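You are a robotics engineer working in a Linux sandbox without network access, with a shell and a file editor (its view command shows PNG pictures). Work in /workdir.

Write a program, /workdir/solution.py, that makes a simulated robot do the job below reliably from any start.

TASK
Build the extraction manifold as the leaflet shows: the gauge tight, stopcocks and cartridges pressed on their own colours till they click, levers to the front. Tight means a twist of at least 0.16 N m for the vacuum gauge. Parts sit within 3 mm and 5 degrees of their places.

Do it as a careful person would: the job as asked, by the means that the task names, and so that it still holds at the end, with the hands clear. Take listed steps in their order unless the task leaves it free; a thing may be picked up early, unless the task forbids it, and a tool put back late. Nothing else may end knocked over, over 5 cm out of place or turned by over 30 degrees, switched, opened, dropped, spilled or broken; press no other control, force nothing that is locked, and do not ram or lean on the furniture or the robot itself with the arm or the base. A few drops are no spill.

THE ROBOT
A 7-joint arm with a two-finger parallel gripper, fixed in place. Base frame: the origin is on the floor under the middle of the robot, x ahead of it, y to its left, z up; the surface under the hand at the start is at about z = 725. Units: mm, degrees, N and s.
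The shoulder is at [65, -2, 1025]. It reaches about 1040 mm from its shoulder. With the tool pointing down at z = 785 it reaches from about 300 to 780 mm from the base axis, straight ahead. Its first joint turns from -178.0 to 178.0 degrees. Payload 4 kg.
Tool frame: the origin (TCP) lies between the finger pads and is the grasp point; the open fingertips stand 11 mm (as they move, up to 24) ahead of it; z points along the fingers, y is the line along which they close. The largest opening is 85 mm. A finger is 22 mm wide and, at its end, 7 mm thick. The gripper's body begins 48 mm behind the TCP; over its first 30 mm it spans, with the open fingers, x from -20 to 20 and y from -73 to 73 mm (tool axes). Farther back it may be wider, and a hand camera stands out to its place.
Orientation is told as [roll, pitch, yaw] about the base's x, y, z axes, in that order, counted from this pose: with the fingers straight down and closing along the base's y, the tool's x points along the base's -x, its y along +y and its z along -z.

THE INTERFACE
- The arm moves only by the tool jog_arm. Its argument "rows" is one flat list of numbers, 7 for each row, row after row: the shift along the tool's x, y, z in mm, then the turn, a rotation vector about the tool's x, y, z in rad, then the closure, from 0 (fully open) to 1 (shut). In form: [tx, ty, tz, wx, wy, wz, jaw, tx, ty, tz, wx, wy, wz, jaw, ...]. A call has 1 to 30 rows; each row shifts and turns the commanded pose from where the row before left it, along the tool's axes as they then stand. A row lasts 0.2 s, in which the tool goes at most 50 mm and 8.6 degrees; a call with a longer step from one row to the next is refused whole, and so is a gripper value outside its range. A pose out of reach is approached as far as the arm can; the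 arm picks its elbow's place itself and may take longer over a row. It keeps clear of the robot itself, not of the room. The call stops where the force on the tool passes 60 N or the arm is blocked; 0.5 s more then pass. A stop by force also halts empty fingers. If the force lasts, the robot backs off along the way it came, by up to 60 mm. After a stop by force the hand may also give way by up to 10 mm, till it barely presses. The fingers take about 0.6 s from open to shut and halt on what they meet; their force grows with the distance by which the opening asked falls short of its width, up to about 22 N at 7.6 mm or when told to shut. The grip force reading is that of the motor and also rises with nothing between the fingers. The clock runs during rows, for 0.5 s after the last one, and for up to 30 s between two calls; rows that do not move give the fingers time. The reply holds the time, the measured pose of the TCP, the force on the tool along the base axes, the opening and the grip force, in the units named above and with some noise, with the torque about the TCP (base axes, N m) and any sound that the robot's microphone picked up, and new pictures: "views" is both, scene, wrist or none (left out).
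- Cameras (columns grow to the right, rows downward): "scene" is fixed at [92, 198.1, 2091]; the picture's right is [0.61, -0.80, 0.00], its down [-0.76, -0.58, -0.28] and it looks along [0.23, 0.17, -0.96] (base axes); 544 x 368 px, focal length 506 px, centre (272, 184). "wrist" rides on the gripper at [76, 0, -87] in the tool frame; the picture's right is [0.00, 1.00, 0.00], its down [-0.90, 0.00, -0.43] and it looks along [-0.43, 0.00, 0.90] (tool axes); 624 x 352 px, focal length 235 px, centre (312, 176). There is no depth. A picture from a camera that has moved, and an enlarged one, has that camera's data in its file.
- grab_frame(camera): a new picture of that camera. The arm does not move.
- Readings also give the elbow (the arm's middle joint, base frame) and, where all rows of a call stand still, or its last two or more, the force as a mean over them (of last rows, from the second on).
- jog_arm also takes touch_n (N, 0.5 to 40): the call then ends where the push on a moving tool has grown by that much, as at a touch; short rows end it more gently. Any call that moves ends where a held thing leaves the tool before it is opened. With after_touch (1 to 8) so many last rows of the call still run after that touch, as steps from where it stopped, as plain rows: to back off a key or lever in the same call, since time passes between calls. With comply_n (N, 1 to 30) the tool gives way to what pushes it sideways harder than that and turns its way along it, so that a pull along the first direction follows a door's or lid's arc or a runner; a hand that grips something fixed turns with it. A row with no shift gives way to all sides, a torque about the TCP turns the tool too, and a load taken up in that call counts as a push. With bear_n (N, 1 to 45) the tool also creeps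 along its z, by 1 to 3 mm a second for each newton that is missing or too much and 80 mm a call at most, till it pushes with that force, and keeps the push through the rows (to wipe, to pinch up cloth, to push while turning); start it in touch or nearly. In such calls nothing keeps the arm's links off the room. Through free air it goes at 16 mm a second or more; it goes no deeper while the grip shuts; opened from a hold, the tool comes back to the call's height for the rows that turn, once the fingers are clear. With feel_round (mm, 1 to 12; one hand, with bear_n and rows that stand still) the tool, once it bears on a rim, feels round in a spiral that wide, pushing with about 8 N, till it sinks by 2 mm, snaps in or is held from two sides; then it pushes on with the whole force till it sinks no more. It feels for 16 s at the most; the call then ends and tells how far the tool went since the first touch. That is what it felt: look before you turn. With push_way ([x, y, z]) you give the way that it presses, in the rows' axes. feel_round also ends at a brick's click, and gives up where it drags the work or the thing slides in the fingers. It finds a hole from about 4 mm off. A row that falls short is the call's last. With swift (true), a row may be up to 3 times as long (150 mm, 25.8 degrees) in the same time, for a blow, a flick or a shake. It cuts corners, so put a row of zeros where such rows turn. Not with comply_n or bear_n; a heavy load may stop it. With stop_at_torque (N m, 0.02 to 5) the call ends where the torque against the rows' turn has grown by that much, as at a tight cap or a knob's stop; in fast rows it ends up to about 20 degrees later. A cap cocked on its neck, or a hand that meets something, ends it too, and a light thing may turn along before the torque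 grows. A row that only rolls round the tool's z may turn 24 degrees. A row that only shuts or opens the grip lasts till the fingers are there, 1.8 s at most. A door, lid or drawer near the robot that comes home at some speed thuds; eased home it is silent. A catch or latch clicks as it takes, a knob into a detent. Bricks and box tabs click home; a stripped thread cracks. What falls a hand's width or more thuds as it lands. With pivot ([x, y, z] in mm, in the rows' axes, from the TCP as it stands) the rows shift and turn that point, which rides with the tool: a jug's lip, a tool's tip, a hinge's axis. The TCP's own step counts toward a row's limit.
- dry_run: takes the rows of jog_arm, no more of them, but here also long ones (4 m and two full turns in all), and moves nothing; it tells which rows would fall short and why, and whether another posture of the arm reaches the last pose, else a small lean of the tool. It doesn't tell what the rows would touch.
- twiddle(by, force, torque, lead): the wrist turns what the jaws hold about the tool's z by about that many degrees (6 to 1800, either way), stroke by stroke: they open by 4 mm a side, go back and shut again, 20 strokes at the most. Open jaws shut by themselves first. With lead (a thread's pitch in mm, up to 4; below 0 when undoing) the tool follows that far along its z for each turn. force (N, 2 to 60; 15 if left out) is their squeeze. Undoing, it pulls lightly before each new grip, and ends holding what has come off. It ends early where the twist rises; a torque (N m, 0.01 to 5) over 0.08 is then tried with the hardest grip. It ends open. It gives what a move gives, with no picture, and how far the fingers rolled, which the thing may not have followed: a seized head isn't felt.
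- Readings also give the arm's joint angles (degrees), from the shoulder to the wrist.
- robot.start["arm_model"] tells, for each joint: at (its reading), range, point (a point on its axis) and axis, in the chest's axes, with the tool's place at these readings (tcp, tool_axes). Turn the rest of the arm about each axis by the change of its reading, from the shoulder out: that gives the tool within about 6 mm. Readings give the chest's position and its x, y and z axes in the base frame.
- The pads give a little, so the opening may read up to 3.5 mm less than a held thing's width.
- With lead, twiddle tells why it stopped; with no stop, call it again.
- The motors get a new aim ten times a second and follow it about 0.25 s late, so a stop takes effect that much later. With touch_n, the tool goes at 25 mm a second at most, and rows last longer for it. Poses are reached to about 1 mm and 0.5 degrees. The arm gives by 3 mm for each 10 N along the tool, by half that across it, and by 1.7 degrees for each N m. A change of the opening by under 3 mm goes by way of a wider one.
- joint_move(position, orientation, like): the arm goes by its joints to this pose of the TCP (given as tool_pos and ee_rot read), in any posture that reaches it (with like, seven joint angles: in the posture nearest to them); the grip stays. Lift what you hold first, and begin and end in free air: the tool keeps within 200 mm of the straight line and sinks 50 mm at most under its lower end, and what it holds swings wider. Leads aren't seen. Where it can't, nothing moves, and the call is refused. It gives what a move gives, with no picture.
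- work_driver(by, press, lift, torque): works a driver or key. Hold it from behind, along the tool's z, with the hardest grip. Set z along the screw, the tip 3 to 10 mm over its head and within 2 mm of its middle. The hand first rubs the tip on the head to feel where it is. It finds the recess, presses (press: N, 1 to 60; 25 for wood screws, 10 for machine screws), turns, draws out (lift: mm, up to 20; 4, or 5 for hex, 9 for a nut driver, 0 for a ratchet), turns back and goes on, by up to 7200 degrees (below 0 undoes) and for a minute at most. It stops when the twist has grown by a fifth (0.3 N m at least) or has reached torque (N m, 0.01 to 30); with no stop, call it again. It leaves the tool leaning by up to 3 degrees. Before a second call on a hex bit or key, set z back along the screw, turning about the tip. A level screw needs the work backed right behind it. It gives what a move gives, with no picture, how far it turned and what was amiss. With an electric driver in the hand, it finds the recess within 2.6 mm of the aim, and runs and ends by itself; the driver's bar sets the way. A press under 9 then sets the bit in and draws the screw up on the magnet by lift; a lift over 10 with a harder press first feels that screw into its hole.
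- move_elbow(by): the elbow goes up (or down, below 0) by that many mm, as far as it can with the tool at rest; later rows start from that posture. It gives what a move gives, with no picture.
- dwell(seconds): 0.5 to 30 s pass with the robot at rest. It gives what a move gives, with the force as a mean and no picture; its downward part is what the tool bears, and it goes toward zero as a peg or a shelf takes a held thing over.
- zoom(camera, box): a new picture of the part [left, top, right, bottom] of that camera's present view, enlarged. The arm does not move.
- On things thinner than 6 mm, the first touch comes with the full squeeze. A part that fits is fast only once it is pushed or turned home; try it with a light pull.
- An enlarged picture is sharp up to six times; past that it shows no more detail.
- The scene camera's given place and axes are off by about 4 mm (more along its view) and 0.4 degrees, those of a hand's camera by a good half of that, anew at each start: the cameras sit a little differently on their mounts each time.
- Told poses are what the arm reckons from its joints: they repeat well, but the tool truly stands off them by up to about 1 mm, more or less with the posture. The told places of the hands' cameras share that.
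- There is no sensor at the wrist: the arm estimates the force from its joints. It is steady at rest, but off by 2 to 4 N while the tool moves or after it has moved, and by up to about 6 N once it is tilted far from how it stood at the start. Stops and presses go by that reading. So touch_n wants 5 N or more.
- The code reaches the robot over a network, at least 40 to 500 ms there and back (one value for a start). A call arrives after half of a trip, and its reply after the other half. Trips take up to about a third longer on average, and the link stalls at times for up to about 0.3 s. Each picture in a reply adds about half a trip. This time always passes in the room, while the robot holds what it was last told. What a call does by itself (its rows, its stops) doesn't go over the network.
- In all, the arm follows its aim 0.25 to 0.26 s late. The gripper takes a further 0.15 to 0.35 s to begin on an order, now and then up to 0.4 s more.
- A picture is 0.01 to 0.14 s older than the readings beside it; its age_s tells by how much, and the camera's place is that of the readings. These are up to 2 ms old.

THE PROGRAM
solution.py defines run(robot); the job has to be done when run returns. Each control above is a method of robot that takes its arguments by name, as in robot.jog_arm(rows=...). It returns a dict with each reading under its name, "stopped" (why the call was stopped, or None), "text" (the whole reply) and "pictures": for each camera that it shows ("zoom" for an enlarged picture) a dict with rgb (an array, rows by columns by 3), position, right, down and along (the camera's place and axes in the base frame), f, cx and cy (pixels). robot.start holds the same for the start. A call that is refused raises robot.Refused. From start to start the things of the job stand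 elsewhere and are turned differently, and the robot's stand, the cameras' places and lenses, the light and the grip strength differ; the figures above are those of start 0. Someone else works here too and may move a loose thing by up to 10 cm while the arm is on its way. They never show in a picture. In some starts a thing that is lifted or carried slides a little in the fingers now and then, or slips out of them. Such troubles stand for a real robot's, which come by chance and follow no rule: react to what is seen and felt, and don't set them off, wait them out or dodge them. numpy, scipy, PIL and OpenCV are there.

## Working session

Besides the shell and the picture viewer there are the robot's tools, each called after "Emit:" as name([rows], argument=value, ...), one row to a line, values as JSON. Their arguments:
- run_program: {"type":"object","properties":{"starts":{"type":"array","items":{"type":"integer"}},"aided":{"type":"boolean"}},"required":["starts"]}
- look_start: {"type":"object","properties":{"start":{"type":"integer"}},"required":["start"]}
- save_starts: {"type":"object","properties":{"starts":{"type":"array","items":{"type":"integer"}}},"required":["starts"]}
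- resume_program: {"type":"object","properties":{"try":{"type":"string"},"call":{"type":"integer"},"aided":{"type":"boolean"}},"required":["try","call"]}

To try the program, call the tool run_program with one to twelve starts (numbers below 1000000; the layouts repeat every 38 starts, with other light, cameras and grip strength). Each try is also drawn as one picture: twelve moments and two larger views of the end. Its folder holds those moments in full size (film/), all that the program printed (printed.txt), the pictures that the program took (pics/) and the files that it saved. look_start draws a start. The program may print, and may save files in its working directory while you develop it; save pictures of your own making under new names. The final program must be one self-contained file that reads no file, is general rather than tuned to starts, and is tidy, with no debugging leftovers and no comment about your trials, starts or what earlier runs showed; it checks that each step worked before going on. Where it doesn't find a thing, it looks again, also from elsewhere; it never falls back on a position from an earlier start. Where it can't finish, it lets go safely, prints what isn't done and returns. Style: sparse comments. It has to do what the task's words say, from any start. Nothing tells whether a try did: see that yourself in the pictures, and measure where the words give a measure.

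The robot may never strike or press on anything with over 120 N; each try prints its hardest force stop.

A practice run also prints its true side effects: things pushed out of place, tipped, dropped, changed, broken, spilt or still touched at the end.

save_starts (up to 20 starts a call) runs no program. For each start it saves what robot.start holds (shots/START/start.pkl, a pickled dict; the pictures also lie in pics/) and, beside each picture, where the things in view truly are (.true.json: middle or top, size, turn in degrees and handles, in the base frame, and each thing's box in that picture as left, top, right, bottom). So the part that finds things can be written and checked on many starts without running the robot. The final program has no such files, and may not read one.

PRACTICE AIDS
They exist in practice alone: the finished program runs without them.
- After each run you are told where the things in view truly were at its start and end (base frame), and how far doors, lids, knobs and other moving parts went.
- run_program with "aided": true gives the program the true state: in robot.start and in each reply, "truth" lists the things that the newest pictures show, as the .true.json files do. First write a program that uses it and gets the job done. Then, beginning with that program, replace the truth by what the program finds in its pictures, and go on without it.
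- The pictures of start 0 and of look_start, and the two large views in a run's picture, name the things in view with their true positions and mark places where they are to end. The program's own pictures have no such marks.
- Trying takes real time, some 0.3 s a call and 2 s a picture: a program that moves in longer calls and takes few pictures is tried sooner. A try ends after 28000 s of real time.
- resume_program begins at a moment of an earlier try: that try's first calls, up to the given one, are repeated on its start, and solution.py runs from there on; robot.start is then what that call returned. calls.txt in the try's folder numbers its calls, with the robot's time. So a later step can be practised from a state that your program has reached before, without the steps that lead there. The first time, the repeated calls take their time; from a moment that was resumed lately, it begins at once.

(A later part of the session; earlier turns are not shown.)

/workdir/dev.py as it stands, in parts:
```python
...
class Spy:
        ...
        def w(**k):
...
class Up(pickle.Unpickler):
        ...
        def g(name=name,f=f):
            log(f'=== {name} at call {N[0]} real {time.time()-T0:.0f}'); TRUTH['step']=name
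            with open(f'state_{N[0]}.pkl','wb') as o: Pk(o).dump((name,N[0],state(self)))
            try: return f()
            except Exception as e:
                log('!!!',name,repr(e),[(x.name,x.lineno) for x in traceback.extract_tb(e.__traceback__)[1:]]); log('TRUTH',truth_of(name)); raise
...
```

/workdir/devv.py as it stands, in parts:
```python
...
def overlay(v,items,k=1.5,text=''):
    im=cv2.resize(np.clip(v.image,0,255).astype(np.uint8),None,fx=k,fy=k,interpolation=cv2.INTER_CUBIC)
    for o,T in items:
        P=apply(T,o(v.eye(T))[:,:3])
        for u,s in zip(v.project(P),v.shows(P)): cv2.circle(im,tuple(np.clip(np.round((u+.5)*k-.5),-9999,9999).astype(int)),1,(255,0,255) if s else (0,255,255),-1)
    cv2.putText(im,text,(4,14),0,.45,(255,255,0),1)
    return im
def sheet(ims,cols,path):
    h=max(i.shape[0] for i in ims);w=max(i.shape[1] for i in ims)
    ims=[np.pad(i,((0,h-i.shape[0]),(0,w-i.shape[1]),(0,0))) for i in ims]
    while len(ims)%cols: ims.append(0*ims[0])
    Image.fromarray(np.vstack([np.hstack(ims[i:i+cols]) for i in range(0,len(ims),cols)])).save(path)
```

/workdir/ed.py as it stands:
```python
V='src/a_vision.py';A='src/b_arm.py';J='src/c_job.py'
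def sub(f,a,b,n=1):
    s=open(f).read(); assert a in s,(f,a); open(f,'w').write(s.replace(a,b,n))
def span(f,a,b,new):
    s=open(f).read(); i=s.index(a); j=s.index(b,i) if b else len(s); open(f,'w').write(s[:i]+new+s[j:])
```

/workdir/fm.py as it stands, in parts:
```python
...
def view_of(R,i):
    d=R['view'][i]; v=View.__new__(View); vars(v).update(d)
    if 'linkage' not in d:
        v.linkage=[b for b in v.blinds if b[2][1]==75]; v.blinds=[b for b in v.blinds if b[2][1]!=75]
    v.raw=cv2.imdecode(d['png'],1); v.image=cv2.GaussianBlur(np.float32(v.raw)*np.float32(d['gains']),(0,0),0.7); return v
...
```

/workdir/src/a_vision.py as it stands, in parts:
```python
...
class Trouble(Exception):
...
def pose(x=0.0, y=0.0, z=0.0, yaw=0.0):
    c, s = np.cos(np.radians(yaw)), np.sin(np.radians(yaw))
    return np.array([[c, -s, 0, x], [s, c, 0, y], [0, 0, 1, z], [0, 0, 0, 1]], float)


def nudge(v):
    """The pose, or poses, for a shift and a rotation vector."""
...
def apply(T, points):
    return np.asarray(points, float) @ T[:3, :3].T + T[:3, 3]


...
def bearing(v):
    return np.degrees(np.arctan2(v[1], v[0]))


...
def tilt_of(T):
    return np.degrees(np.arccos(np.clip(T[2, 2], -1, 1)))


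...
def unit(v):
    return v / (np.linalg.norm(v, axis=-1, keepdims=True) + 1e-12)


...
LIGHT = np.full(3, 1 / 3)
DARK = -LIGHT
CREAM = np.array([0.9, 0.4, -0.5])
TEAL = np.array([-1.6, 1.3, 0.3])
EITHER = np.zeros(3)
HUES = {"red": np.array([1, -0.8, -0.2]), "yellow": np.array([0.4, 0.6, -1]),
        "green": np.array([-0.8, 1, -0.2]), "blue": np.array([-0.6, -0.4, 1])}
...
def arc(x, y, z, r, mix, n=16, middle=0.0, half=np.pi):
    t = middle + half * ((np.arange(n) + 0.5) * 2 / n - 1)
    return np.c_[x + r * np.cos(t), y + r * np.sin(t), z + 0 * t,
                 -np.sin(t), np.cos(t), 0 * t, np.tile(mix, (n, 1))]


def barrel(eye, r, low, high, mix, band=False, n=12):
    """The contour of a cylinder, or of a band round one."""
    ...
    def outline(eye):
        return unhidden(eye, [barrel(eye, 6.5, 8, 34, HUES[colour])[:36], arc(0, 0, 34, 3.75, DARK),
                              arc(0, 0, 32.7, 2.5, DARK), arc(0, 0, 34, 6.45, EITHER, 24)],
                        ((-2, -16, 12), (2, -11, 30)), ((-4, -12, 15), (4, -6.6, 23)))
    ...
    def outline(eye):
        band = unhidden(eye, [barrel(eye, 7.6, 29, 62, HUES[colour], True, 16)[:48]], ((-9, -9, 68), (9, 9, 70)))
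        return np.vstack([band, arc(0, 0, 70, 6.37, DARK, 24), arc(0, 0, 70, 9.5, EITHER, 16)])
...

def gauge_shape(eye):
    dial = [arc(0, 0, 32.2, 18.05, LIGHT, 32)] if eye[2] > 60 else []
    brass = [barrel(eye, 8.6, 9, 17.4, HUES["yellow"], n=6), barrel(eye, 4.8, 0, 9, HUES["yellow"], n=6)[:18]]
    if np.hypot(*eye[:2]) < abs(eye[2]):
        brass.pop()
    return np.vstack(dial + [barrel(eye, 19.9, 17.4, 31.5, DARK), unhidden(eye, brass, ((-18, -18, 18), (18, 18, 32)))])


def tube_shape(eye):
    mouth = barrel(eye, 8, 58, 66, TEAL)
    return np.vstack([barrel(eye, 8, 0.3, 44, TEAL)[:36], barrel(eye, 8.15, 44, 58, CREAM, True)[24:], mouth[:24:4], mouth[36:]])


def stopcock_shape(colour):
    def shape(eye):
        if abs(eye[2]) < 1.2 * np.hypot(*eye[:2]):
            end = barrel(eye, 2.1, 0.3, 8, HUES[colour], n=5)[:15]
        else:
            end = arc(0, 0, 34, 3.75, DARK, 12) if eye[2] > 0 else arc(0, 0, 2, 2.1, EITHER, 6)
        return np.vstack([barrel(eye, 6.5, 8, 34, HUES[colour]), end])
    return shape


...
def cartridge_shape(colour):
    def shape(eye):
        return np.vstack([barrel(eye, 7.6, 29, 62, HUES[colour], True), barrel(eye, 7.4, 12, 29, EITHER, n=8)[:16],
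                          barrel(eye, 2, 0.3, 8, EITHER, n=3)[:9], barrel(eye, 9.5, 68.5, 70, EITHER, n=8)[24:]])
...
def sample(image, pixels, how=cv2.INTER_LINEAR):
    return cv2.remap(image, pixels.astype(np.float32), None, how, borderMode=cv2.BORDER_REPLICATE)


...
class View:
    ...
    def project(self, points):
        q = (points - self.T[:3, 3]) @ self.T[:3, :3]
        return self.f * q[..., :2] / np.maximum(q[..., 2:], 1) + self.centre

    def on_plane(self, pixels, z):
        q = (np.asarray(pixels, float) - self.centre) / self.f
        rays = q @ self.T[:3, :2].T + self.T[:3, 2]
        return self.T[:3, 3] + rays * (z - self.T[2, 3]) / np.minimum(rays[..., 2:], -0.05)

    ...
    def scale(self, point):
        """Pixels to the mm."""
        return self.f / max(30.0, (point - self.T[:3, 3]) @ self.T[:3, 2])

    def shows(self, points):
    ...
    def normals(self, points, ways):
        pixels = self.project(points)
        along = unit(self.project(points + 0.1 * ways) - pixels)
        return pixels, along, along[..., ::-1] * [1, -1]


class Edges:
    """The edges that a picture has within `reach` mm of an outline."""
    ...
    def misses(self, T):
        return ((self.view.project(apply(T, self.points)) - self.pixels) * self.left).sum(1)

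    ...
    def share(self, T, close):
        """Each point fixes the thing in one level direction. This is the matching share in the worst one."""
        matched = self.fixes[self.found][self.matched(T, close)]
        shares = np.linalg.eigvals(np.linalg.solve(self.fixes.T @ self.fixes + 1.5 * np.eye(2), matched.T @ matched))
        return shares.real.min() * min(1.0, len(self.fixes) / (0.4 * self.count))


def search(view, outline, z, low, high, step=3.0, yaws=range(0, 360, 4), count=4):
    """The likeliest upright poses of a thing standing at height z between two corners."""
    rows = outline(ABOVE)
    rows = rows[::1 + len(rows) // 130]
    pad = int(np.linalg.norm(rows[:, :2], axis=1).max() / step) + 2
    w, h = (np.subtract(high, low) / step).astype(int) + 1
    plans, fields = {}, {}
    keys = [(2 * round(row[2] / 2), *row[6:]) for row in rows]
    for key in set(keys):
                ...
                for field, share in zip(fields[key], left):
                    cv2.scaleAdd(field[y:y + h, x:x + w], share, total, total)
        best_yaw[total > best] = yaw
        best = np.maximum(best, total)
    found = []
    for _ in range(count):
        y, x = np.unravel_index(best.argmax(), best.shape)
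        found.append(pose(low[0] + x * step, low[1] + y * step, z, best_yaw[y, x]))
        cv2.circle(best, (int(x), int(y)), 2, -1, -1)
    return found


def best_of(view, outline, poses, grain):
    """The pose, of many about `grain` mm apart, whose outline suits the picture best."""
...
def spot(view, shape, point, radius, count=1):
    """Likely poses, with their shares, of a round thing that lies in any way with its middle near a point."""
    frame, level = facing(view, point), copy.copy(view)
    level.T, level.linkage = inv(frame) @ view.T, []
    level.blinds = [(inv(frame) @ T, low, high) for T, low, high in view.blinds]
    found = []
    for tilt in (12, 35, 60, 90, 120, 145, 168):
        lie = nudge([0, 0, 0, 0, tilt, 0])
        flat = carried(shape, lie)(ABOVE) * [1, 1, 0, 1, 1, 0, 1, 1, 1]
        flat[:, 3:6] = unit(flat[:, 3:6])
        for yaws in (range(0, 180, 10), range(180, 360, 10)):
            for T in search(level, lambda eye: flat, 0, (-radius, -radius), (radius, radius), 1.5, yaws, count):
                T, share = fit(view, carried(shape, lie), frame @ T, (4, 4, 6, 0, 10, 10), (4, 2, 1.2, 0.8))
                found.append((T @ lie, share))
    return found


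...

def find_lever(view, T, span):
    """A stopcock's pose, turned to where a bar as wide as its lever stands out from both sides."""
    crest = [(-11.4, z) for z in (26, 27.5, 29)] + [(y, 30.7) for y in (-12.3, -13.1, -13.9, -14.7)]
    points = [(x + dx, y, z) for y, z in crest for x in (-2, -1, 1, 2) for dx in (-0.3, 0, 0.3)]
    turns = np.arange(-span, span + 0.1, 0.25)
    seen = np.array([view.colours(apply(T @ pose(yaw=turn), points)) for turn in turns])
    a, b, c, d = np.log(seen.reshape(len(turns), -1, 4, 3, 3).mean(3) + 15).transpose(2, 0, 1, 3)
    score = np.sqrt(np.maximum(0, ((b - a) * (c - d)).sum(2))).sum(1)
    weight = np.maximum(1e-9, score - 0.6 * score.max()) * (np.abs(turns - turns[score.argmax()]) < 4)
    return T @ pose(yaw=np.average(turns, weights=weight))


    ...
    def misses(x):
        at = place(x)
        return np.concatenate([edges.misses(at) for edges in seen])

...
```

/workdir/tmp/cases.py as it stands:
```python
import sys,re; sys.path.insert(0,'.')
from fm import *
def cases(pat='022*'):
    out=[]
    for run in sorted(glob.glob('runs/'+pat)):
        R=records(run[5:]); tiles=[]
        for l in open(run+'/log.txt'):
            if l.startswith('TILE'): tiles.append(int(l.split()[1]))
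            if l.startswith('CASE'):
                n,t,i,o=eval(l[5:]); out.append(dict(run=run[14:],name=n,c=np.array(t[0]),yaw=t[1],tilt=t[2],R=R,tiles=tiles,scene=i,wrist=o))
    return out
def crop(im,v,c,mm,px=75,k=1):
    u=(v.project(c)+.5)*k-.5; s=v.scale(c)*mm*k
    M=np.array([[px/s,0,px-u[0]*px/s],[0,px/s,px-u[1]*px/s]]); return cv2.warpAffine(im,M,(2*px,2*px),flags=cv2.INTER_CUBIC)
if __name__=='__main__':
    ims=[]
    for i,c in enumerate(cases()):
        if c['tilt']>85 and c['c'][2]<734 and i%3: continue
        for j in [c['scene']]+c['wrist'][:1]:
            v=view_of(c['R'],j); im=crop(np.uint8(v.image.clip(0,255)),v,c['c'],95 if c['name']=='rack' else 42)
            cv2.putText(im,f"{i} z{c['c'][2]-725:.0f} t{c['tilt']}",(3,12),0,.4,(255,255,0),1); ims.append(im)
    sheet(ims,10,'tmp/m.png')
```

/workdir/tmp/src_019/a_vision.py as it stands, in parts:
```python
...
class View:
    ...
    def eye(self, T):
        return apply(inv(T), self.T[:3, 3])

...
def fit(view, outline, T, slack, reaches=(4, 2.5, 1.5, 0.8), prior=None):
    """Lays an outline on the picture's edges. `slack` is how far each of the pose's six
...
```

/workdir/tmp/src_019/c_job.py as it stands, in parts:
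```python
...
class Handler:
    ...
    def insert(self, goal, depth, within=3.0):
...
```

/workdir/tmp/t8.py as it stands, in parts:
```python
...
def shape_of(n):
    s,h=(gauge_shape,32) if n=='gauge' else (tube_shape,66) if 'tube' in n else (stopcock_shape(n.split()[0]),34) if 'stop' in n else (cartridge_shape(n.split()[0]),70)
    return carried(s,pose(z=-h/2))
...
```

View /workdir/tmp/m.png

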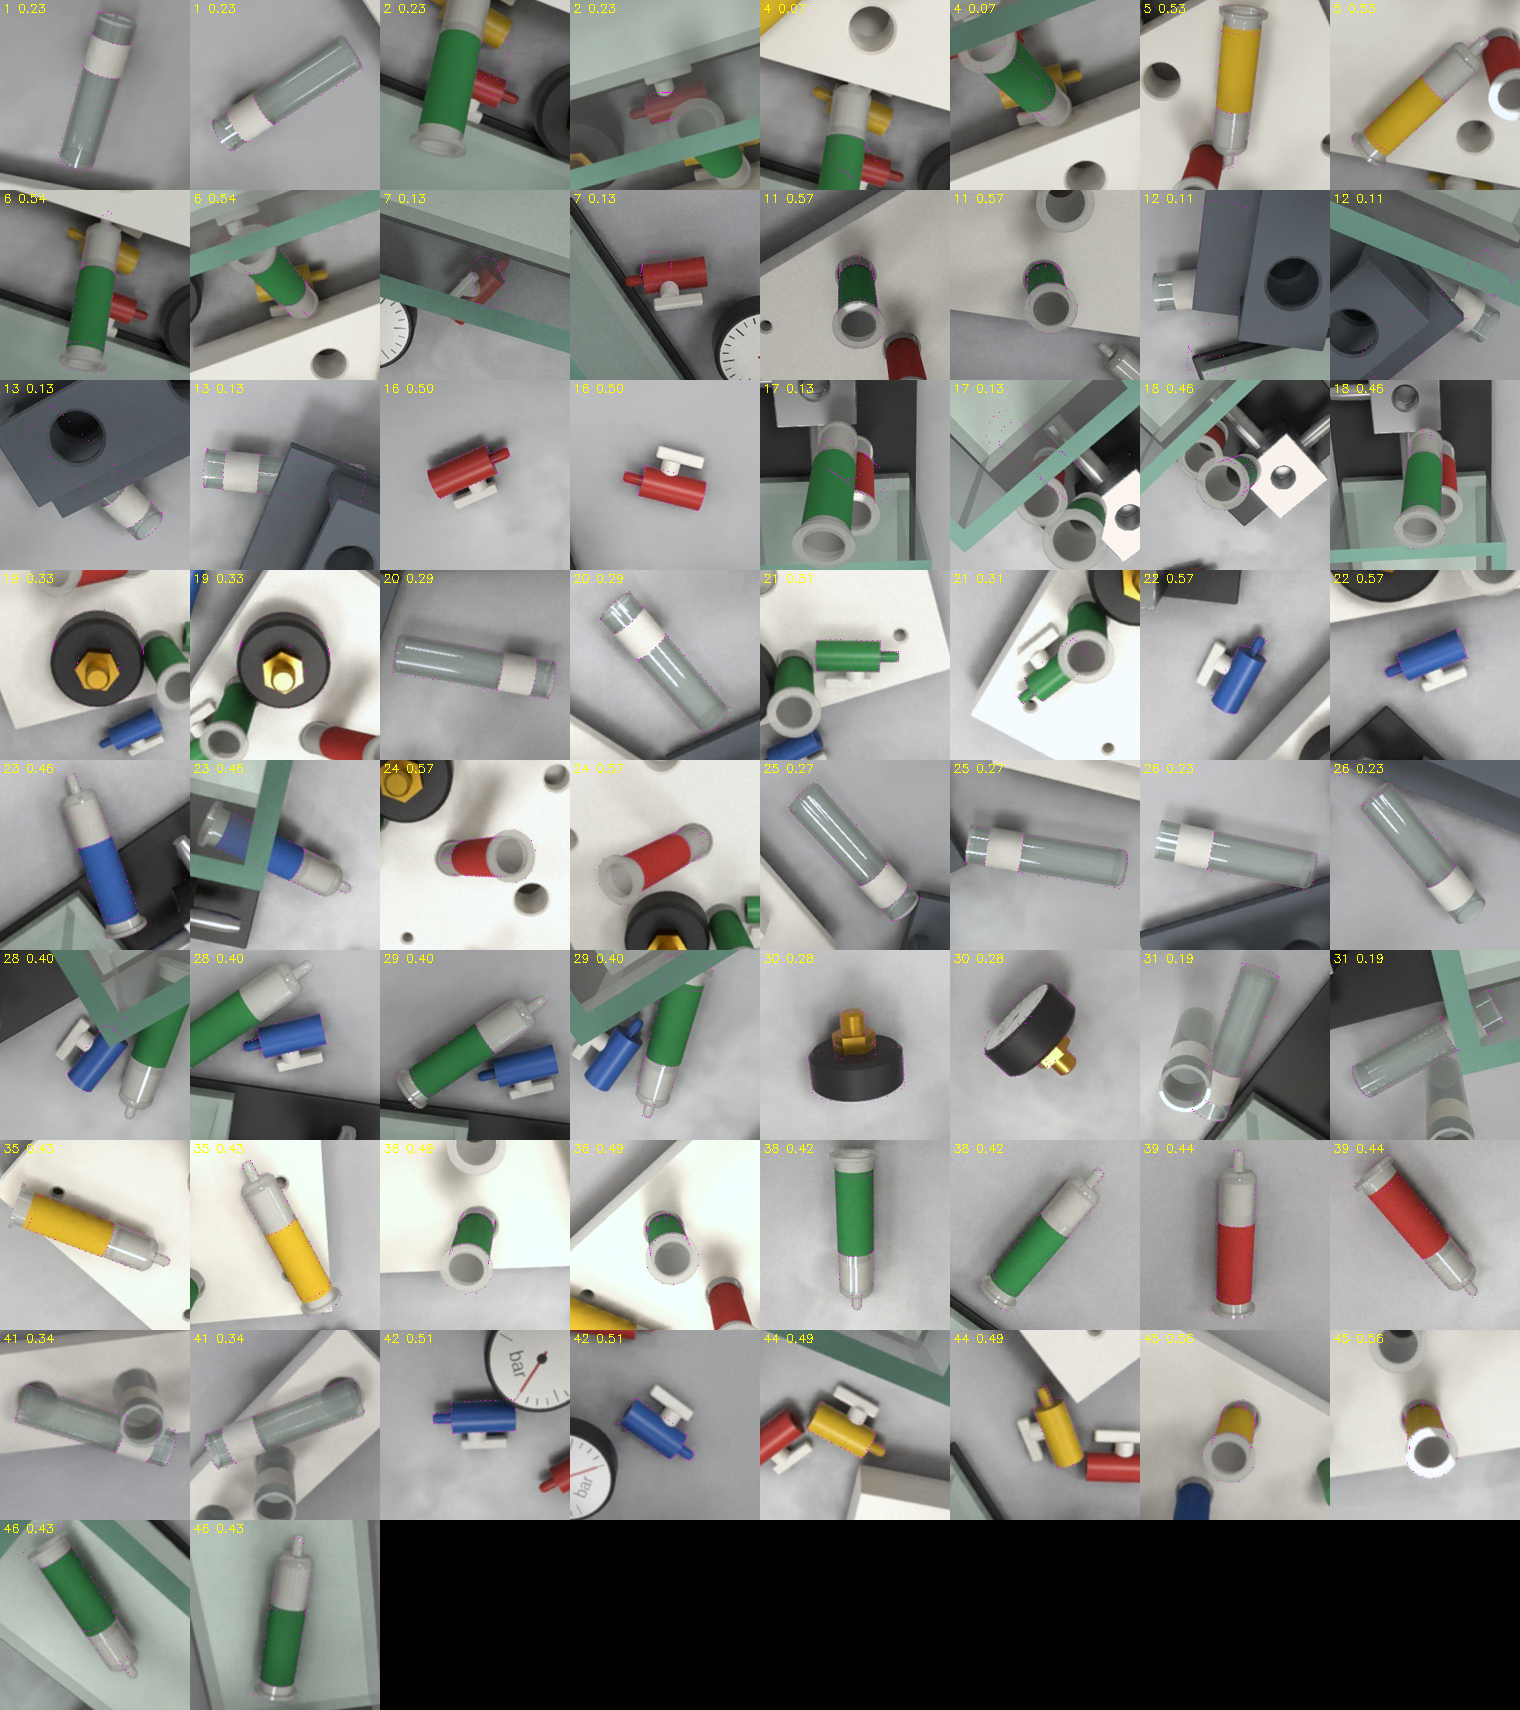

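```bash
cd /workdir && cat > tmp/t9.py <<'E'
import sys,time; sys.path.insert(0,'tmp')
from t8 import *
rng=np.random.default_rng(0); D={}
for i,c in enumerate(cases()):
    if i not in (1,20,25,26,41,3,8,9,14,15,16,22,27,32,34,37,42,44,5,10,29,35,38,39,19,30): continue
    a,b=[view_of(c['R'],j) for j in c['wrist']]; sh=shape_of(c['name'])
    F=sorted(spot(a,sh,c['c'],25),key=lambda f:-f[1]); G=[]
    for T,s in F[:3]:
        ray=unit(a.T[:3,3]-T[:3,3]); T=T@pose(yaw=bearing(a.eye(T)))
        P=np.array([pose(*d*ray)@T@nudge([0,0,0,0,k,0]) for d in range(-24,25,2) for k in range(-30,31,6)])
        G.append(fit(a,sh,best_of(b,sh,P,2),(5,5,5,10,10,0),(4,3,2,2),b))
    T,s=max(G,key=lambda f:f[1]); print(i,round(s,2),end='; ')
    for v in (a,b):
        v.blinds=[];v.linkage=[]; e=Edges(v,sh,T,2); r=np.full(e.count,np.nan)
        if len(e.found)==e.count: r[e.found]=e.misses(T)/e.scale; D.setdefault((c['name'].split()[-1],e.count,i if 'gauge' in c['name'] else 0),[]).append(r)
np.set_printoptions(precision=1,linewidth=150)
for k,r in D.items():
    print('\n',k,len(r)); m=np.nanmedian(r,0)
    for j in range(0,len(m),12): print(m[j:j+12], np.isfinite(r).mean(0)[j:j+12].mean().round(2))
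E
python3 tmp/t9.py 2>/dev/null
```

```text
1 0.26; 3 0.65; 5 0.59; 8 0.85; 9 0.73; 10 0.62; 14 0.86; 15 0.87; 16 0.8; 19 0.74; 20 0.49; 22 0.85; 25 0.29; 26 0.28; 27 0.85; 29 0.5; 30 0.73; 32 0.84; 34 0.85; 35 0.61; 37 0.86; 38 0.57; 39 0.53; 41 0.56; 42 0.6; 44 0.76; 
 ('1', 78, 0) 10
[-0.1 -0.1 -1.  -0.7 -0.3 -0.3 -0.1 -0.4 -0.8 -0.4 -0.6 -0.7] 0.59
[-0.3 -0.4 -0.4 -0.2 -0.3 -0.2 -0.9  0.  -0.6 -0.2 -0.2 -0.5] 0.58
[-0.4 -0.6 -0.1  0.1  0.3  0.   0.1 -0.  -0.  -0.2  nan  nan] 0.58
[ 0.3  0.1 -0.  -0.   0.1 -0.   0.   0.1  0.1  0.1  0.   0.1] 0.98
[ 0.1  0.  -0.  -0.  -0.1 -0.1 -0.1 -0.1 -0.   0.   0.1  0.3] 0.94
[-0.5 -0.3 -0.7 -0.6 -0.3 -0.3  0.7  0.7  0.  -0.  -0.1 -0.1] 0.56
[-0.1 -0.1  0.   0.   0.6  0.6] 0.5

 ('stopcock', 63, 0) 26
[-0.1 -0.1 -0.2 -0.2 -0.3 -0.2 -0.2 -0.1 -0.1 -0.2 -0.2 -0.2] 1.0
[-0.1 -0.1 -0.1 -0.1 -0.1 -0.2 -0.2 -0.2 -0.2 -0.1 -0.2 -0.2] 1.0
[-0.1  0.   0.   0.1  0.1  0.1  0.1  0.1  0.1  0.   0.  -0. ] 0.94
[ 0.2  0.   0.  -0.  -0.  -0.  -0.  -0.  -0.   0.   0.1  0.2] 0.99
[-0.2  0.1  0.1  0.1  0.   0.   0.1  0.1  0.1 -0.2 -0.2 -0. ] 0.99
[ 0.1 -0.  -0.2] 1.0

 ('cartridge', 81, 0) 12
[ 0.   0.  -0.   0.   0.   0.   0.   0.1  0.1  0.   0.  -0. ] 1.0
[0.  0.  0.  0.  0.  0.  0.  0.  0.  0.  0.  0.1] 0.99
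[ 0.  -0.1 -0.1 -0.1 -0.1 -0.1 -0.1 -0.1 -0.1 -0.  -0.   0.2] 1.0
[-0.1 -1.1 -1.8 -1.8 -1.8 -1.8 -1.8 -1.8 -1.8 -1.7 -0.9 -0.1] 0.78
[0.1 0.1 0.1 0.2 0.2 0.2 0.2 0.1 0.1 0.2 0.2 0.2] 1.0
[ 0.2  0.2 -0.   0.1  0.2  0.  -0.3  0.   0.2  0.1 -0.2 -0.1] 1.0
[-0.1  0.1  0.5  0.3  0.3  0.2  0.3  0.2  0.1] 0.97

 ('gauge', 80, 19) 2
[-0.1 -0.1 -0.1 -0.1 -0.1 -0.2 -0.2 -0.2 -0.2 -0.3 -0.3 -0.4] 1.0
[ 0.9  0.6 -0.3 -0.3  0.7 -0.3 -0.2 -0.1 -0.   0.  -0.  -0. ] 1.0
[-0.  -0.  -0.1  0.   0.   0.   0.   0.  -0.2 -0.2 -0.2 -0.2] 1.0
[-0.1 -0.1 -0.1 -0.1 -0.  -0.  -0.  -0.   0.8  0.8  0.8 -0.3] 1.0
[-0.2 -0.2 -0.1 -0.1 -0.1 -0.1 -0.1 -0.1 -0.3  0.1  0.1  0.1] 1.0
[ 0.1  0.1  0.1  0.1  0.   0.  -0.  -0.2 -0.2 -0.3  0.3 -0.5] 1.0
[-0.7 -0.8 -0.8 -0.8 -0.7 -0.6 -0.4  0.4] 1.0

 ('gauge', 90, 30) 1
[0.1 0.1 0.1 0.1 0.1 0.1 0.1 0.1 0.1 0.1 0.1 0.1] 1.0
[-0.2 -0.1 -0.2 -0.2 -0.2 -0.1 -0.1 -0.1 -0.1 -0.2 -0.2 -0.1] 1.0
[ 0.1  0.2 -0.4 -0.8  0.9 -0.5 -0.5  0.7 -0.7 -0.3  0.4  0.3] 1.0
[0.4 0.6 0.5 0.3 0.2 0.2 0.1 0.2 0.3 0.4 0.4 0.2] 1.0
[ 0.6  0.6  0.6  0.6  0.5 -0.2 -0.5  0.2  0.3  0.3  0.3  0.3] 1.0
[-0.2 -0.   nan  nan  0.1  0.2  1.7  1.7  1.7  1.8  1.6  1.6] 0.83
[-0.1  0.1  0.1  0.1  0.  -0.2 -0.4 -0.2 -0.1 -0.1 -0.1 -0.3] 1.0
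[0.7 0.3 0.1 0.1 0.5 0.9] 1.0

 ('gauge', 109, 30) 1
[-0.  -0.   0.1  0.1 -0.   0.  -0.1 -0.1 -0.1 -0.1 -0.1 -0.1] 1.0
[-0.  -0.  -0.1 -0.1 -0.1 -0.1 -0.1 -0.1 -0.1 -0.  -0.1 -0.1] 1.0
[-0.2 -0.2 -0.1 -0.  -0.   0.  -0.   0.  -0.2 -0.1 -0.1 -0.1] 1.0
[-0.1 -0.3 -0.4 -0.4 -0.4 -0.3 -0.2 -0.2  0.   0.1  0.1  0.1] 1.0
[ 0.1  0.1  0.1  0.1  0.1  0.1  0.1  0.  -0.4 -0.4  0.3  0.6] 1.0
[ 0.7  0.7  0.7  0.7  0.6  0.3 -0.5 -0.5 -0.6  0.2 -0.7  nan] 0.92
[ 1.3  1.3  1.3 -1.3  nan  nan  0.2 -0.3  0.1  0.1  0.   0.1] 0.83
[-0.1 -0.6  0.2  nan  nan -0.5 -0.3 -0.5 -0.1 -0.1 -0.2 -0.1] 0.83
[ 0.4  nan  0.2  0.1  0.1  0.1 -0.3 -1.  -0.8 -0.5 -0.6 -0.9] 0.92
[-1.] 1.0
```

```bash
cd /workdir && cat > tmp/e.py <<'E'
from ed import *
sub(V,'barrel(eye, 7.6, 29, 62, HUES[colour], True), barrel(eye, 7.4','barrel(eye, 7.6, 29, 63.8, HUES[colour], True), barrel(eye, 7.3')
sub(V,'''    mouth = barrel(eye, 8, 58, 66, TEAL)
    return np.vstack([barrel(eye, 8, 0.3, 44, TEAL)[:36], barrel(eye, 8.15, 44, 58, CREAM, True)[24:], mouth[:24:4], mouth[36:]])
''','''    body, label, mouth = barrel(eye, 8, 0.2, 44, GLASS), barrel(eye, 8.15, 44, 58, -GLASS, True), barrel(eye, 8, 58, 66, GLASS)
    if abs(eye[2]) > 1.5 * np.hypot(*eye[:2]):
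        label[:, 6:] = EITHER
    return np.vstack([body[:36], label[24:], mouth[:24:4], mouth[36:]])
''')
sub(V,'EITHER = np','GLASS = 2.5 * TEAL + 0.5 * DARK\nEITHER = np')
sub(V,'(4, 4, 6, 0, 10, 10), (4, 2, 1.2, 0.8))','(4, 4, 6, 0, 10, 10), (4, 2.5, 1.5, 1.5))')
span(V,'def gauge_shape','def tube_shape','''def gauge_shape(eye):
    edges, side = [barrel(eye, 19.9, 17.4, 31.5, DARK)], np.hypot(*eye[:2])
    if eye[2] > 32 + 0.3 * side:
        edges += [arc(0, 0, 32.2, 18.05, LIGHT, 24), arc(0, 0, 32.6, 1.8, DARK, 12)]
    if eye[2] < 0.3 * side:
        edges += [barrel(eye, 8.6, 10.3, 17.4, HUES["yellow"], n=9)]
    if abs(eye[2]) < 0.7 * side:
        edges += [barrel(eye, 4.8, 0, 10, HUES["yellow"], n=6)[:18]]
    return np.vstack(edges)


''')
sub(V,'def find_lever','''def contrast(view, outline, T):
    """How clearly the colours on the two sides of an outline differ the right way, up to 1."""
    rows = outline(view.eye(T))
    rows = rows[rows[:, 6:].any(1)]
    points = apply(T, rows[:, :3])
    pixels, along, left = view.normals(points, rows[:, 3:6] @ T[:3, :3].T)
    steps = view.scale(T[:3, 3]) * np.array([a * along + b * left for a in (-1, 0, 1) for b in (0.9, 1.6)])
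    inner, outer = (sample(view.image, pixels + side * steps).mean(0) for side in (1, -1))
    rise = ((inner - outer) * rows[:, 6:]).sum(1) / (np.maximum(inner, outer).mean(1) + 15)
    return (np.tanh(rise / 0.15) * view.shows(points)).mean()


def find_lever''')
E
PYTHONPATH=. python3 tmp/e.py; cat > tmp/t10.py <<'E'
import sys,time; sys.path.insert(0,'tmp')
from t8 import *
def two(a,b,sh,p):
    F=[(T,np.sqrt(s*max(0,contrast(a,sh,T)))) for T,s in spot(a,sh,p,35)]
    F=sorted(F,key=lambda f:-f[1]); G=[]
    for T,s in F[:4]:
        ray=unit(a.T[:3,3]-T[:3,3]); T=T@pose(yaw=bearing(a.eye(T)))
        P=np.array([pose(*d*ray)@T@nudge([0,0,0,0,k,0]) for d in range(-24,25,2) for k in range(-30,31,6)])
        T,s=fit(a,sh,best_of(b,sh,P,2),(5,5,5,10,10,0),(4,2.5,1.5,1.5),b); G.append((T,s,min(contrast(v,sh,T) for v in (a,b))))
    return F,sorted(G,key=lambda f:-f[1]*f[2])
if __name__=='__main__':
  ims=[]; rng=np.random.default_rng(0)
  for i,c in enumerate(cases()):
    if c['name']=='rack' or len(c['wrist'])<2: continue
    a,b=[view_of(c['R'],j) for j in c['wrist']]; sh=shape_of(c['name'])
    F,G=two(a,b,sh,c['c']+rng.uniform(-12,12,3)); T,s,k=G[0]
    neg=[two(a,b,shape_of(n),c['c']) for n in ('tube','gauge') if n not in c['name']]
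    print(i,c['name'][:14],c['tilt'],'|%.2f'%F[0][1],np.round([s,k],2),'err %.1f'%np.linalg.norm(T[:3,3]-c['c']),round(tilt_of(T)),'neg',*[np.round([f[0][1],*g[0][1:]],2) for f,g in neg])
E
python3 tmp/t10.py
```

```text
0 gauge 172 |0.72 [0.43 0.53] err 0.4 171 neg [0.47 0.22 0.18]
1 tube 1 90 |0.87 [0.92 0.79] err 1.2 90 neg [0.24 0.14 0.14]
2 red stopcock 90 |0.65 [0.25 0.32] err 8.4 165 neg [0.65 0.31 0.35] [0.6  0.43 0.45]
3 blue stopcock 90 |0.93 [0.72 0.91] err 4.8 90 neg [0.6  0.21 0.25] [0.39 0.14 0.27]
4 yellow stopcoc 90 |0.43 [0.06 0.55] err 64.4 88 neg [0.55 0.16 0.57] [0.45 0.16 0.23]
5 yellow cartrid 88 |0.95 [0.93 0.96] err 1.0 88 neg [0.51 0.26 0.43] [0.3  0.14 0.37]
6 green cartridg 47 |0.89 [0.8  0.84] err 0.7 47 neg [0.64 0.26 0.54] [0.45 0.2  0.31]
7 red stopcock 91 |0.49 [0.22 0.32] err 8.3 115 neg [0.44 0.37 0.35] [0.41 0.3  0.3 ]
8 yellow stopcoc 90 |0.89 [0.85 0.94] err 4.9 91 neg [0.61 0.42 0.31] [0.49 0.29 0.36]
9 blue stopcock 90 |0.92 [0.81 0.93] err 4.7 90 neg [0.6  0.39 0.28] [0.29 0.13 0.2 ]
10 blue cartridge 89 |0.96 [0.9  0.97] err 0.6 88 neg [0.68 0.49 0.24] [0.42 0.3  0.33]
11 green cartridg 5 |0.71 [0.68 0.6 ] err 1.0 5 neg [0.8  0.58 0.61] [0.38 0.11 0.33]
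12 tube 1 90 |0.76 [0.44 0.25] err 31.7 20 neg [0.42 0.08 0.18]
13 tube 1 90 |0.49 [0.43 0.46] err 1.8 88 neg [0.35 0.15 0.19]
14 yellow stopcoc 90 |0.91 [0.85 0.97] err 4.9 89 neg [0.35 0.2  0.11] [0.4  0.18 0.37]
15 blue stopcock 89 |0.90 [0.84 0.94] err 5.0 88 neg [0.6  0.19 0.29] [0.22 0.11 0.15]
16 red stopcock 90 |0.97 [0.69 0.98] err 4.6 89 neg [0.55 0.09 0.2 ] [0.33 0.19 0.29]
17 red cartridge 6 |0.44 [0.18 0.14] err 15.3 142 neg [0.69 0.22 0.27] [0.41 0.13 0.22]
18 green cartridg 17 |0.53 [0.5 0.3] err 0.8 17 neg [0.53 0.27 0.3 ] [0.35 0.2  0.22]
19 gauge 180 |0.74 [0.65 0.8 ] err 1.2 178 neg [0.62 0.44 0.45]
20 tube 1 90 |0.81 [0.88 0.69] err 0.7 90 neg [0.19 0.16 0.15]
21 green stopcock 90 |0.93 [0.49 0.57] err 4.9 91 neg [0.6  0.23 0.27] [0.38 0.22 0.26]
22 blue stopcock 90 |0.88 [0.79 0.89] err 4.1 91 neg [0.61 0.45 0.39] [0.34 0.19 0.16]
23 blue cartridge 80 |0.92 [0.84 0.8 ] err 1.5 81 neg [0.74 0.37 0.29] [0.53 0.19 0.24]
24 red cartridge 32 |0.80 [0.76 0.79] err 1.2 32 neg [0.48 0.36 0.29] [0.73 0.62 0.76]
25 tube 1 90 |0.74 [0.64 0.58] err 0.7 89 neg [0.24 0.07 0.3 ]
26 tube 1 90 |0.73 [0.75 0.62] err 0.5 90 neg [0.35 0.14 0.21]
27 red stopcock 90 |0.88 [0.82 0.91] err 4.5 91 neg [0.78 0.07 0.2 ] [0.27 0.14 0.25]
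28 blue stopcock 90 |0.76 [0.42 0.63] err 8.9 90 neg [0.62 0.25 0.31] [0.28 0.23 0.35]
29 green cartridg 89 |0.93 [0.62 0.79] err 1.3 90 neg [0.63 0.21 0.64] [0.45 0.22 0.29]
30 gauge 90 |0.65 [0.4  0.74] err 0.9 90 neg [0.53 0.31 0.36]
31 tube 1 90 |0.57 [0.37 0.22] err 52.3 42 neg [0.4  0.15 0.21]
32 blue stopcock 90 |0.92 [0.84 0.92] err 4.8 93 neg [0.65 0.3  0.49] [0.29 0.14 0.23]
33 red stopcock 180 |0.95 [0.8  0.93] err 4.3 180 neg [0.45 0.14 0.18] [0.32 0.18 0.31]
34 yellow stopcoc 90 |0.90 [0.85 0.93] err 5.1 90 neg [0.43 0.17 0.31] [0.35 0.26 0.35]
35 yellow cartrid 89 |0.97 [0.84 0.96] err 0.8 89 neg [0.41 0.28 0.31] [0.39 0.19 0.4 ]
36 green cartridg 6 |0.53 [0.47 0.52] err 1.0 5 neg [0.66 0.28 0.24] [0.32 0.13 0.16]
37 green stopcock 90 |0.82 [0.82 0.89] err 4.9 90 neg [0.66 0.4  0.25] [0.32 0.23 0.26]
38 green cartridg 89 |0.91 [0.88 0.93] err 0.5 89 neg [0.7  0.35 0.54] [0.42 0.28 0.3 ]
39 red cartridge 89 |0.91 [0.82 0.95] err 0.4 90 neg [0.48 0.38 0.33] [0.39 0.41 0.44]
41 tube 1 90 |0.73 [0.77 0.67] err 0.6 90 neg [0.2  0.16 0.12]
42 blue stopcock 90 |0.88 [0.62 0.91] err 4.3 91 neg [0.69 0.4  0.24] [0.32 0.26 0.22]
43 red stopcock 90 |0.93 [0.77 0.88] err 33.2 91 neg [0.48 0.32 0.37] [0.35 0.21 0.31]
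44 yellow stopcoc 90 |0.93 [0.62 0.95] err 4.7 90 neg [0.48 0.18 0.17] [0.36 0.25 0.24]
45 yellow cartrid 5 |0.74 [0.51 0.63] err 23.4 173 neg [0.72 0.39 0.36] [0.37 0.14 0.24]
46 green cartridg 89 |0.94 [0.85 0.92] err 1.2 90 neg [0.63 0.39 0.82] [0.37 0.18 0.29]
```

```bash
cd /workdir && cat > tmp/e.py <<'E'
from ed import *
sub(V,'''    return (np.tanh(rise / 0.15) * view.shows(points)).mean()
''','''    seen = view.shows(points)
    return max(0.0, np.tanh(rise[seen] / 0.15).sum() / max(seen.sum(), 0.7 * len(rows)))
''')
sub(V,'''found.append((T @ lie, share))
    return found''','''found.append((T @ lie, np.sqrt(share * contrast(view, shape, T @ lie))))
    return sorted(found, key=lambda f: -f[1])''')
sub(V,'return shares.real.min() * min','return max(0.0, shares.real.min()) * min')
E
PYTHONPATH=. python3 tmp/e.py; cat > tmp/t11.py <<'E'
import sys,time; sys.path.insert(0,'tmp')
from t8 import *
rng=np.random.default_rng(0); C=cases(); ims=[]
ex={'41':[('tube',(357,525,758))],'42':[('tube',(221,614,758)),('tube',(296,576,758)),('gauge',(419,421,741))],'45':[('tube',(344,527,758))],'43':[('gauge',(569,385,741))],'50':[('gauge',(474,262,741))]}
for r,L in ex.items():
    for n,p in L: C.append(dict([c for c in C if c['run']==r][0],name=n,c=np.array(p,float),tilt=0,scene=None))
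for i,c in enumerate(C):
    if c['name']=='rack' or ('tube' not in c['name'] and 'gauge' not in c['name'] and i%3): continue
    sh=shape_of(c['name']); V=[view_of(c['R'],j) for j in c['tiles']]; v=min(V,key=lambda v:np.abs((v.project(c['c'])-v.size/2)/v.size).max()); t=time.time()
    F=spot(v,sh,np.r_[c['c'][:2]+rng.uniform(-100,100,2),745],150,2); t=time.time()-t
    off=lambda v,T:np.linalg.norm(v.project(T[:3,3])-v.project(c['c']))/v.scale(c['c'])
    U=[]
    for T,s in F:
        if all(np.linalg.norm(T[:3,3]-Q[:3,3])>30 for Q,_ in U): U.append((T,s))
    z=''
    if c['scene']: w=view_of(c['R'],c['scene']); T,s=spot(w,sh,w.on_plane(w.project(c['c']),745),35)[0]; z=f'zoom {s:.2f} off {off(w,T):.0f} tilt {tilt_of(T):.0f}'
    print(i,c['name'],c['tilt'],' '.join(f"{s:.2f}{'*' if off(v,T)<28 else ''}" for T,s in U[:6]),z,f'{t:.1f}s')
    if 'tube' in c['name'] and i in (20,25,47,48): ims.append(overlay(v,[(sh,T) for T,s in U[:4]],1.4,str(i)))
sheet(ims,2,'tmp/m.png')
E
python3 tmp/t11.py
```

```text
0 gauge 172 0.69* 0.53 zoom 0.67 off 4 tilt 169 0.9s
1 tube 1 90 0.75 0.73* 0.73 0.46 zoom 0.78 off 4 tilt 91 0.7s
3 blue stopcock 90 0.91* zoom 0.85 off 8 tilt 94 0.6s
6 green cartridge 47 0.72* zoom 0.77 off 5 tilt 47 0.7s
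9 blue stopcock 90 0.93* 0.54 zoom 0.96 off 9 tilt 87 0.6s
12 tube 1 90 0.49 0.48 0.45 0.44 0.36 0.33* zoom 0.44 off 23 tilt 16 0.7s
13 tube 1 90 0.90 0.53 0.45* 0.39 zoom 0.76 off 30 tilt 170 0.7s
15 blue stopcock 89 0.93* zoom 0.87 off 10 tilt 95 0.6s
18 green cartridge 17 0.44 0.42* 0.33 zoom 0.49 off 6 tilt 20 0.7s
19 gauge 180 0.70* 0.34 zoom 0.68 off 9 tilt 176 0.9s
20 tube 1 90 0.71 0.59* 0.47 0.41 0.39 0.37 zoom 0.78 off 9 tilt 93 0.8s
21 green stopcock 90 0.70* zoom 0.84 off 12 tilt 91 0.6s
24 red cartridge 32 0.80* 0.61 0.58 0.47 zoom 0.87 off 10 tilt 33 0.7s
25 tube 1 90 0.67* 0.44 zoom 0.70 off 4 tilt 87 0.7s
26 tube 1 90 0.77 0.76 0.67* 0.64 0.56 0.47 zoom 0.68 off 4 tilt 89 0.7s
27 red stopcock 90 0.86* 0.70 0.47 zoom 0.94 off 7 tilt 91 0.6s
30 gauge 90 0.59* 0.26 0.19 zoom 0.57 off 8 tilt 81 0.9s
31 tube 1 90 0.62 0.58 0.55 0.50* 0.44 0.32 zoom 0.65 off 21 tilt 166 0.8s
33 red stopcock 180 0.83 0.82 0.71* 0.46 zoom 0.91 off 8 tilt 162 0.6s
36 green cartridge 6 0.63* zoom 0.72 off 7 tilt 7 0.7s
39 red cartridge 89 0.92* zoom 0.92 off 5 tilt 91 0.7s
41 tube 1 90 0.82 0.77* zoom 0.90 off 8 tilt 90 0.7s
42 blue stopcock 90 0.81* zoom 0.84 off 3 tilt 151 0.6s
45 yellow cartridge 5 0.67* 0.43 zoom 0.51 off 7 tilt 26 0.7s
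47 tube 0 0.75 0.71 0.39 0.34  0.7s
48 tube 0 0.64 0.52 0.45 0.43 0.43 0.42  0.7s
49 tube 0 0.71 0.67 0.48 0.44 0.38 0.31  0.7s
50 gauge 0 0.55* 0.42 0.37 0.37  0.8s
51 tube 0 0.74 0.63 0.44 0.42 0.38 0.37  0.7s
52 gauge 0 0.79*  0.8s
53 gauge 0 0.94* 0.48  0.8s
```

View /workdir/tmp/m.png

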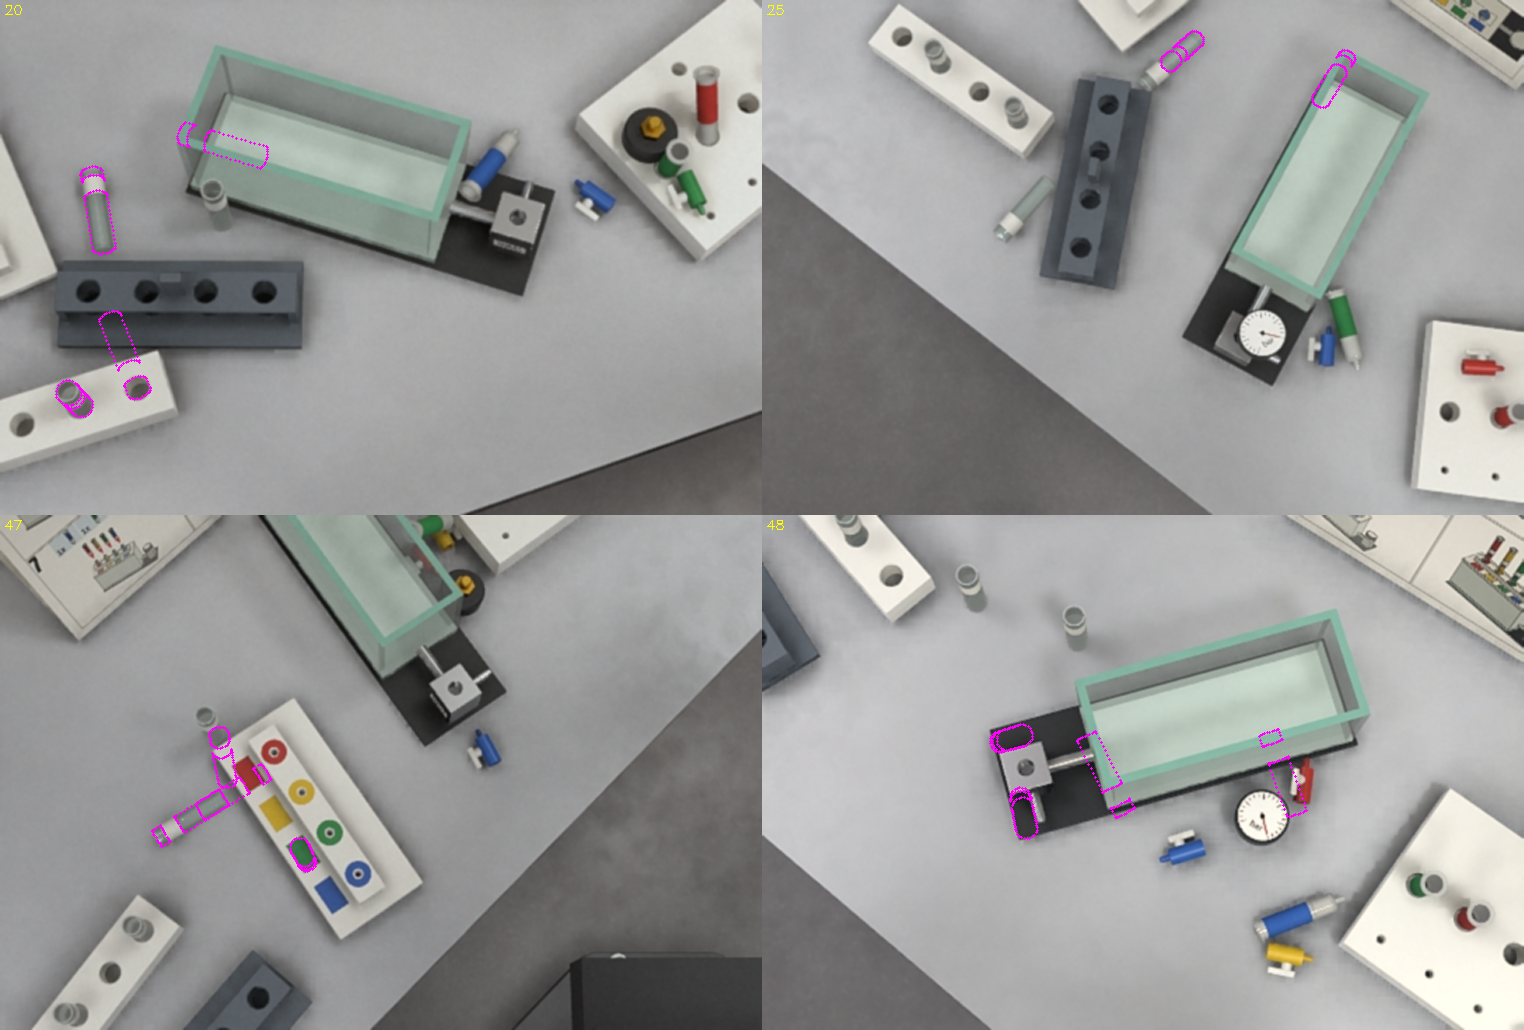

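```bash
cd /workdir && cat > tmp/e.py <<'E'
from ed import *
span(V,'def tube_shape','def stopcock_shape','''def tube_shape(eye):
    body = barrel(eye, 8, 0.2, 44, GLASS)[:36]
    if abs(eye[2]) < np.hypot(*eye[:2]):
        mouth = barrel(eye, 8, 58, 66, GLASS)
        return np.vstack([body, barrel(eye, 8.15, 44, 58, -GLASS, True)[24:], mouth[:24:4], mouth[36:]])
    mouth = [arc(0, 0, 66, 6.8, 2 * DARK, 20)] if eye[2] > 0 else []
    return np.vstack([body, barrel(eye, 8.15, 44, 58, 2 * LIGHT, True, 8)[16:]] + mouth)


''')
sub(V,'yaws=range(0, 360, 4), count=4):','yaws=range(0, 360, 4), count=4, apart=2):')
sub(V,'(int(x), int(y)), 2, -1, -1)','(int(x), int(y)), apart, -1, -1)')
sub(V,'1.5, yaws, count):','1.5, yaws, count, 15):')
sub(V,'(12, 35, 60, 90, 120, 145, 168)','(8, 18, 30, 45, 65, 90, 120, 145, 165)')
E
PYTHONPATH=. python3 tmp/e.py; sed -i 's/,150,2)/,150,4)/' tmp/t11.py; python3 tmp/t11.py | grep -E "tube|gauge"
```

```text
0 gauge 172 0.69* 0.53 0.39 0.28 0.27 0.24 zoom 0.67 off 4 tilt 169 1.5s
1 tube 1 90 0.75 0.73 0.71* 0.61 0.48 0.46 zoom 0.78 off 4 tilt 91 1.3s
12 tube 1 90 0.53 0.46 0.44 0.44 0.42* 0.41 zoom 0.43 off 28 tilt 10 1.2s
13 tube 1 90 0.68 0.64 0.53 0.52 0.39* 0.35 zoom 0.45 off 30 tilt 13 1.2s
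19 gauge 180 0.67* 0.42 0.35 0.34 0.34 0.33 zoom 0.68 off 9 tilt 176 1.4s
20 tube 1 90 0.69 0.59* 0.53 0.53 0.49 0.47 zoom 0.78 off 9 tilt 93 1.3s
25 tube 1 90 0.62* 0.44 0.40 0.38 0.37 0.35 zoom 0.70 off 4 tilt 87 1.3s
26 tube 1 90 0.67* 0.65 0.64 0.63 0.58 0.56 zoom 0.69 off 4 tilt 88 1.3s
30 gauge 90 0.59* 0.36 0.35 0.30 0.25 0.23 zoom 0.69 off 8 tilt 88 1.4s
31 tube 1 90 0.67 0.58 0.57* 0.51 0.47 0.47 zoom 0.63 off 9 tilt 89 1.3s
41 tube 1 90 0.77* 0.65 0.52 0.51 0.47 0.38* zoom 0.90 off 8 tilt 90 1.3s
47 tube 0 0.78 0.75 0.66* 0.62 0.51 0.49  1.3s
48 tube 0 0.77* 0.73 0.60 0.52 0.50 0.47  1.2s
49 tube 0 0.88 0.74* 0.61 0.55 0.50 0.46  1.2s
50 gauge 0 0.93* 0.50 0.44 0.36 0.35 0.25  1.3s
51 tube 0 0.74 0.58 0.57 0.49 0.49 0.45  1.2s
52 gauge 0 0.79* 0.29 0.28 0.27 0.25 0.21  1.3s
53 gauge 0 0.77* 0.46 0.26 0.25 0.23  1.3s
```

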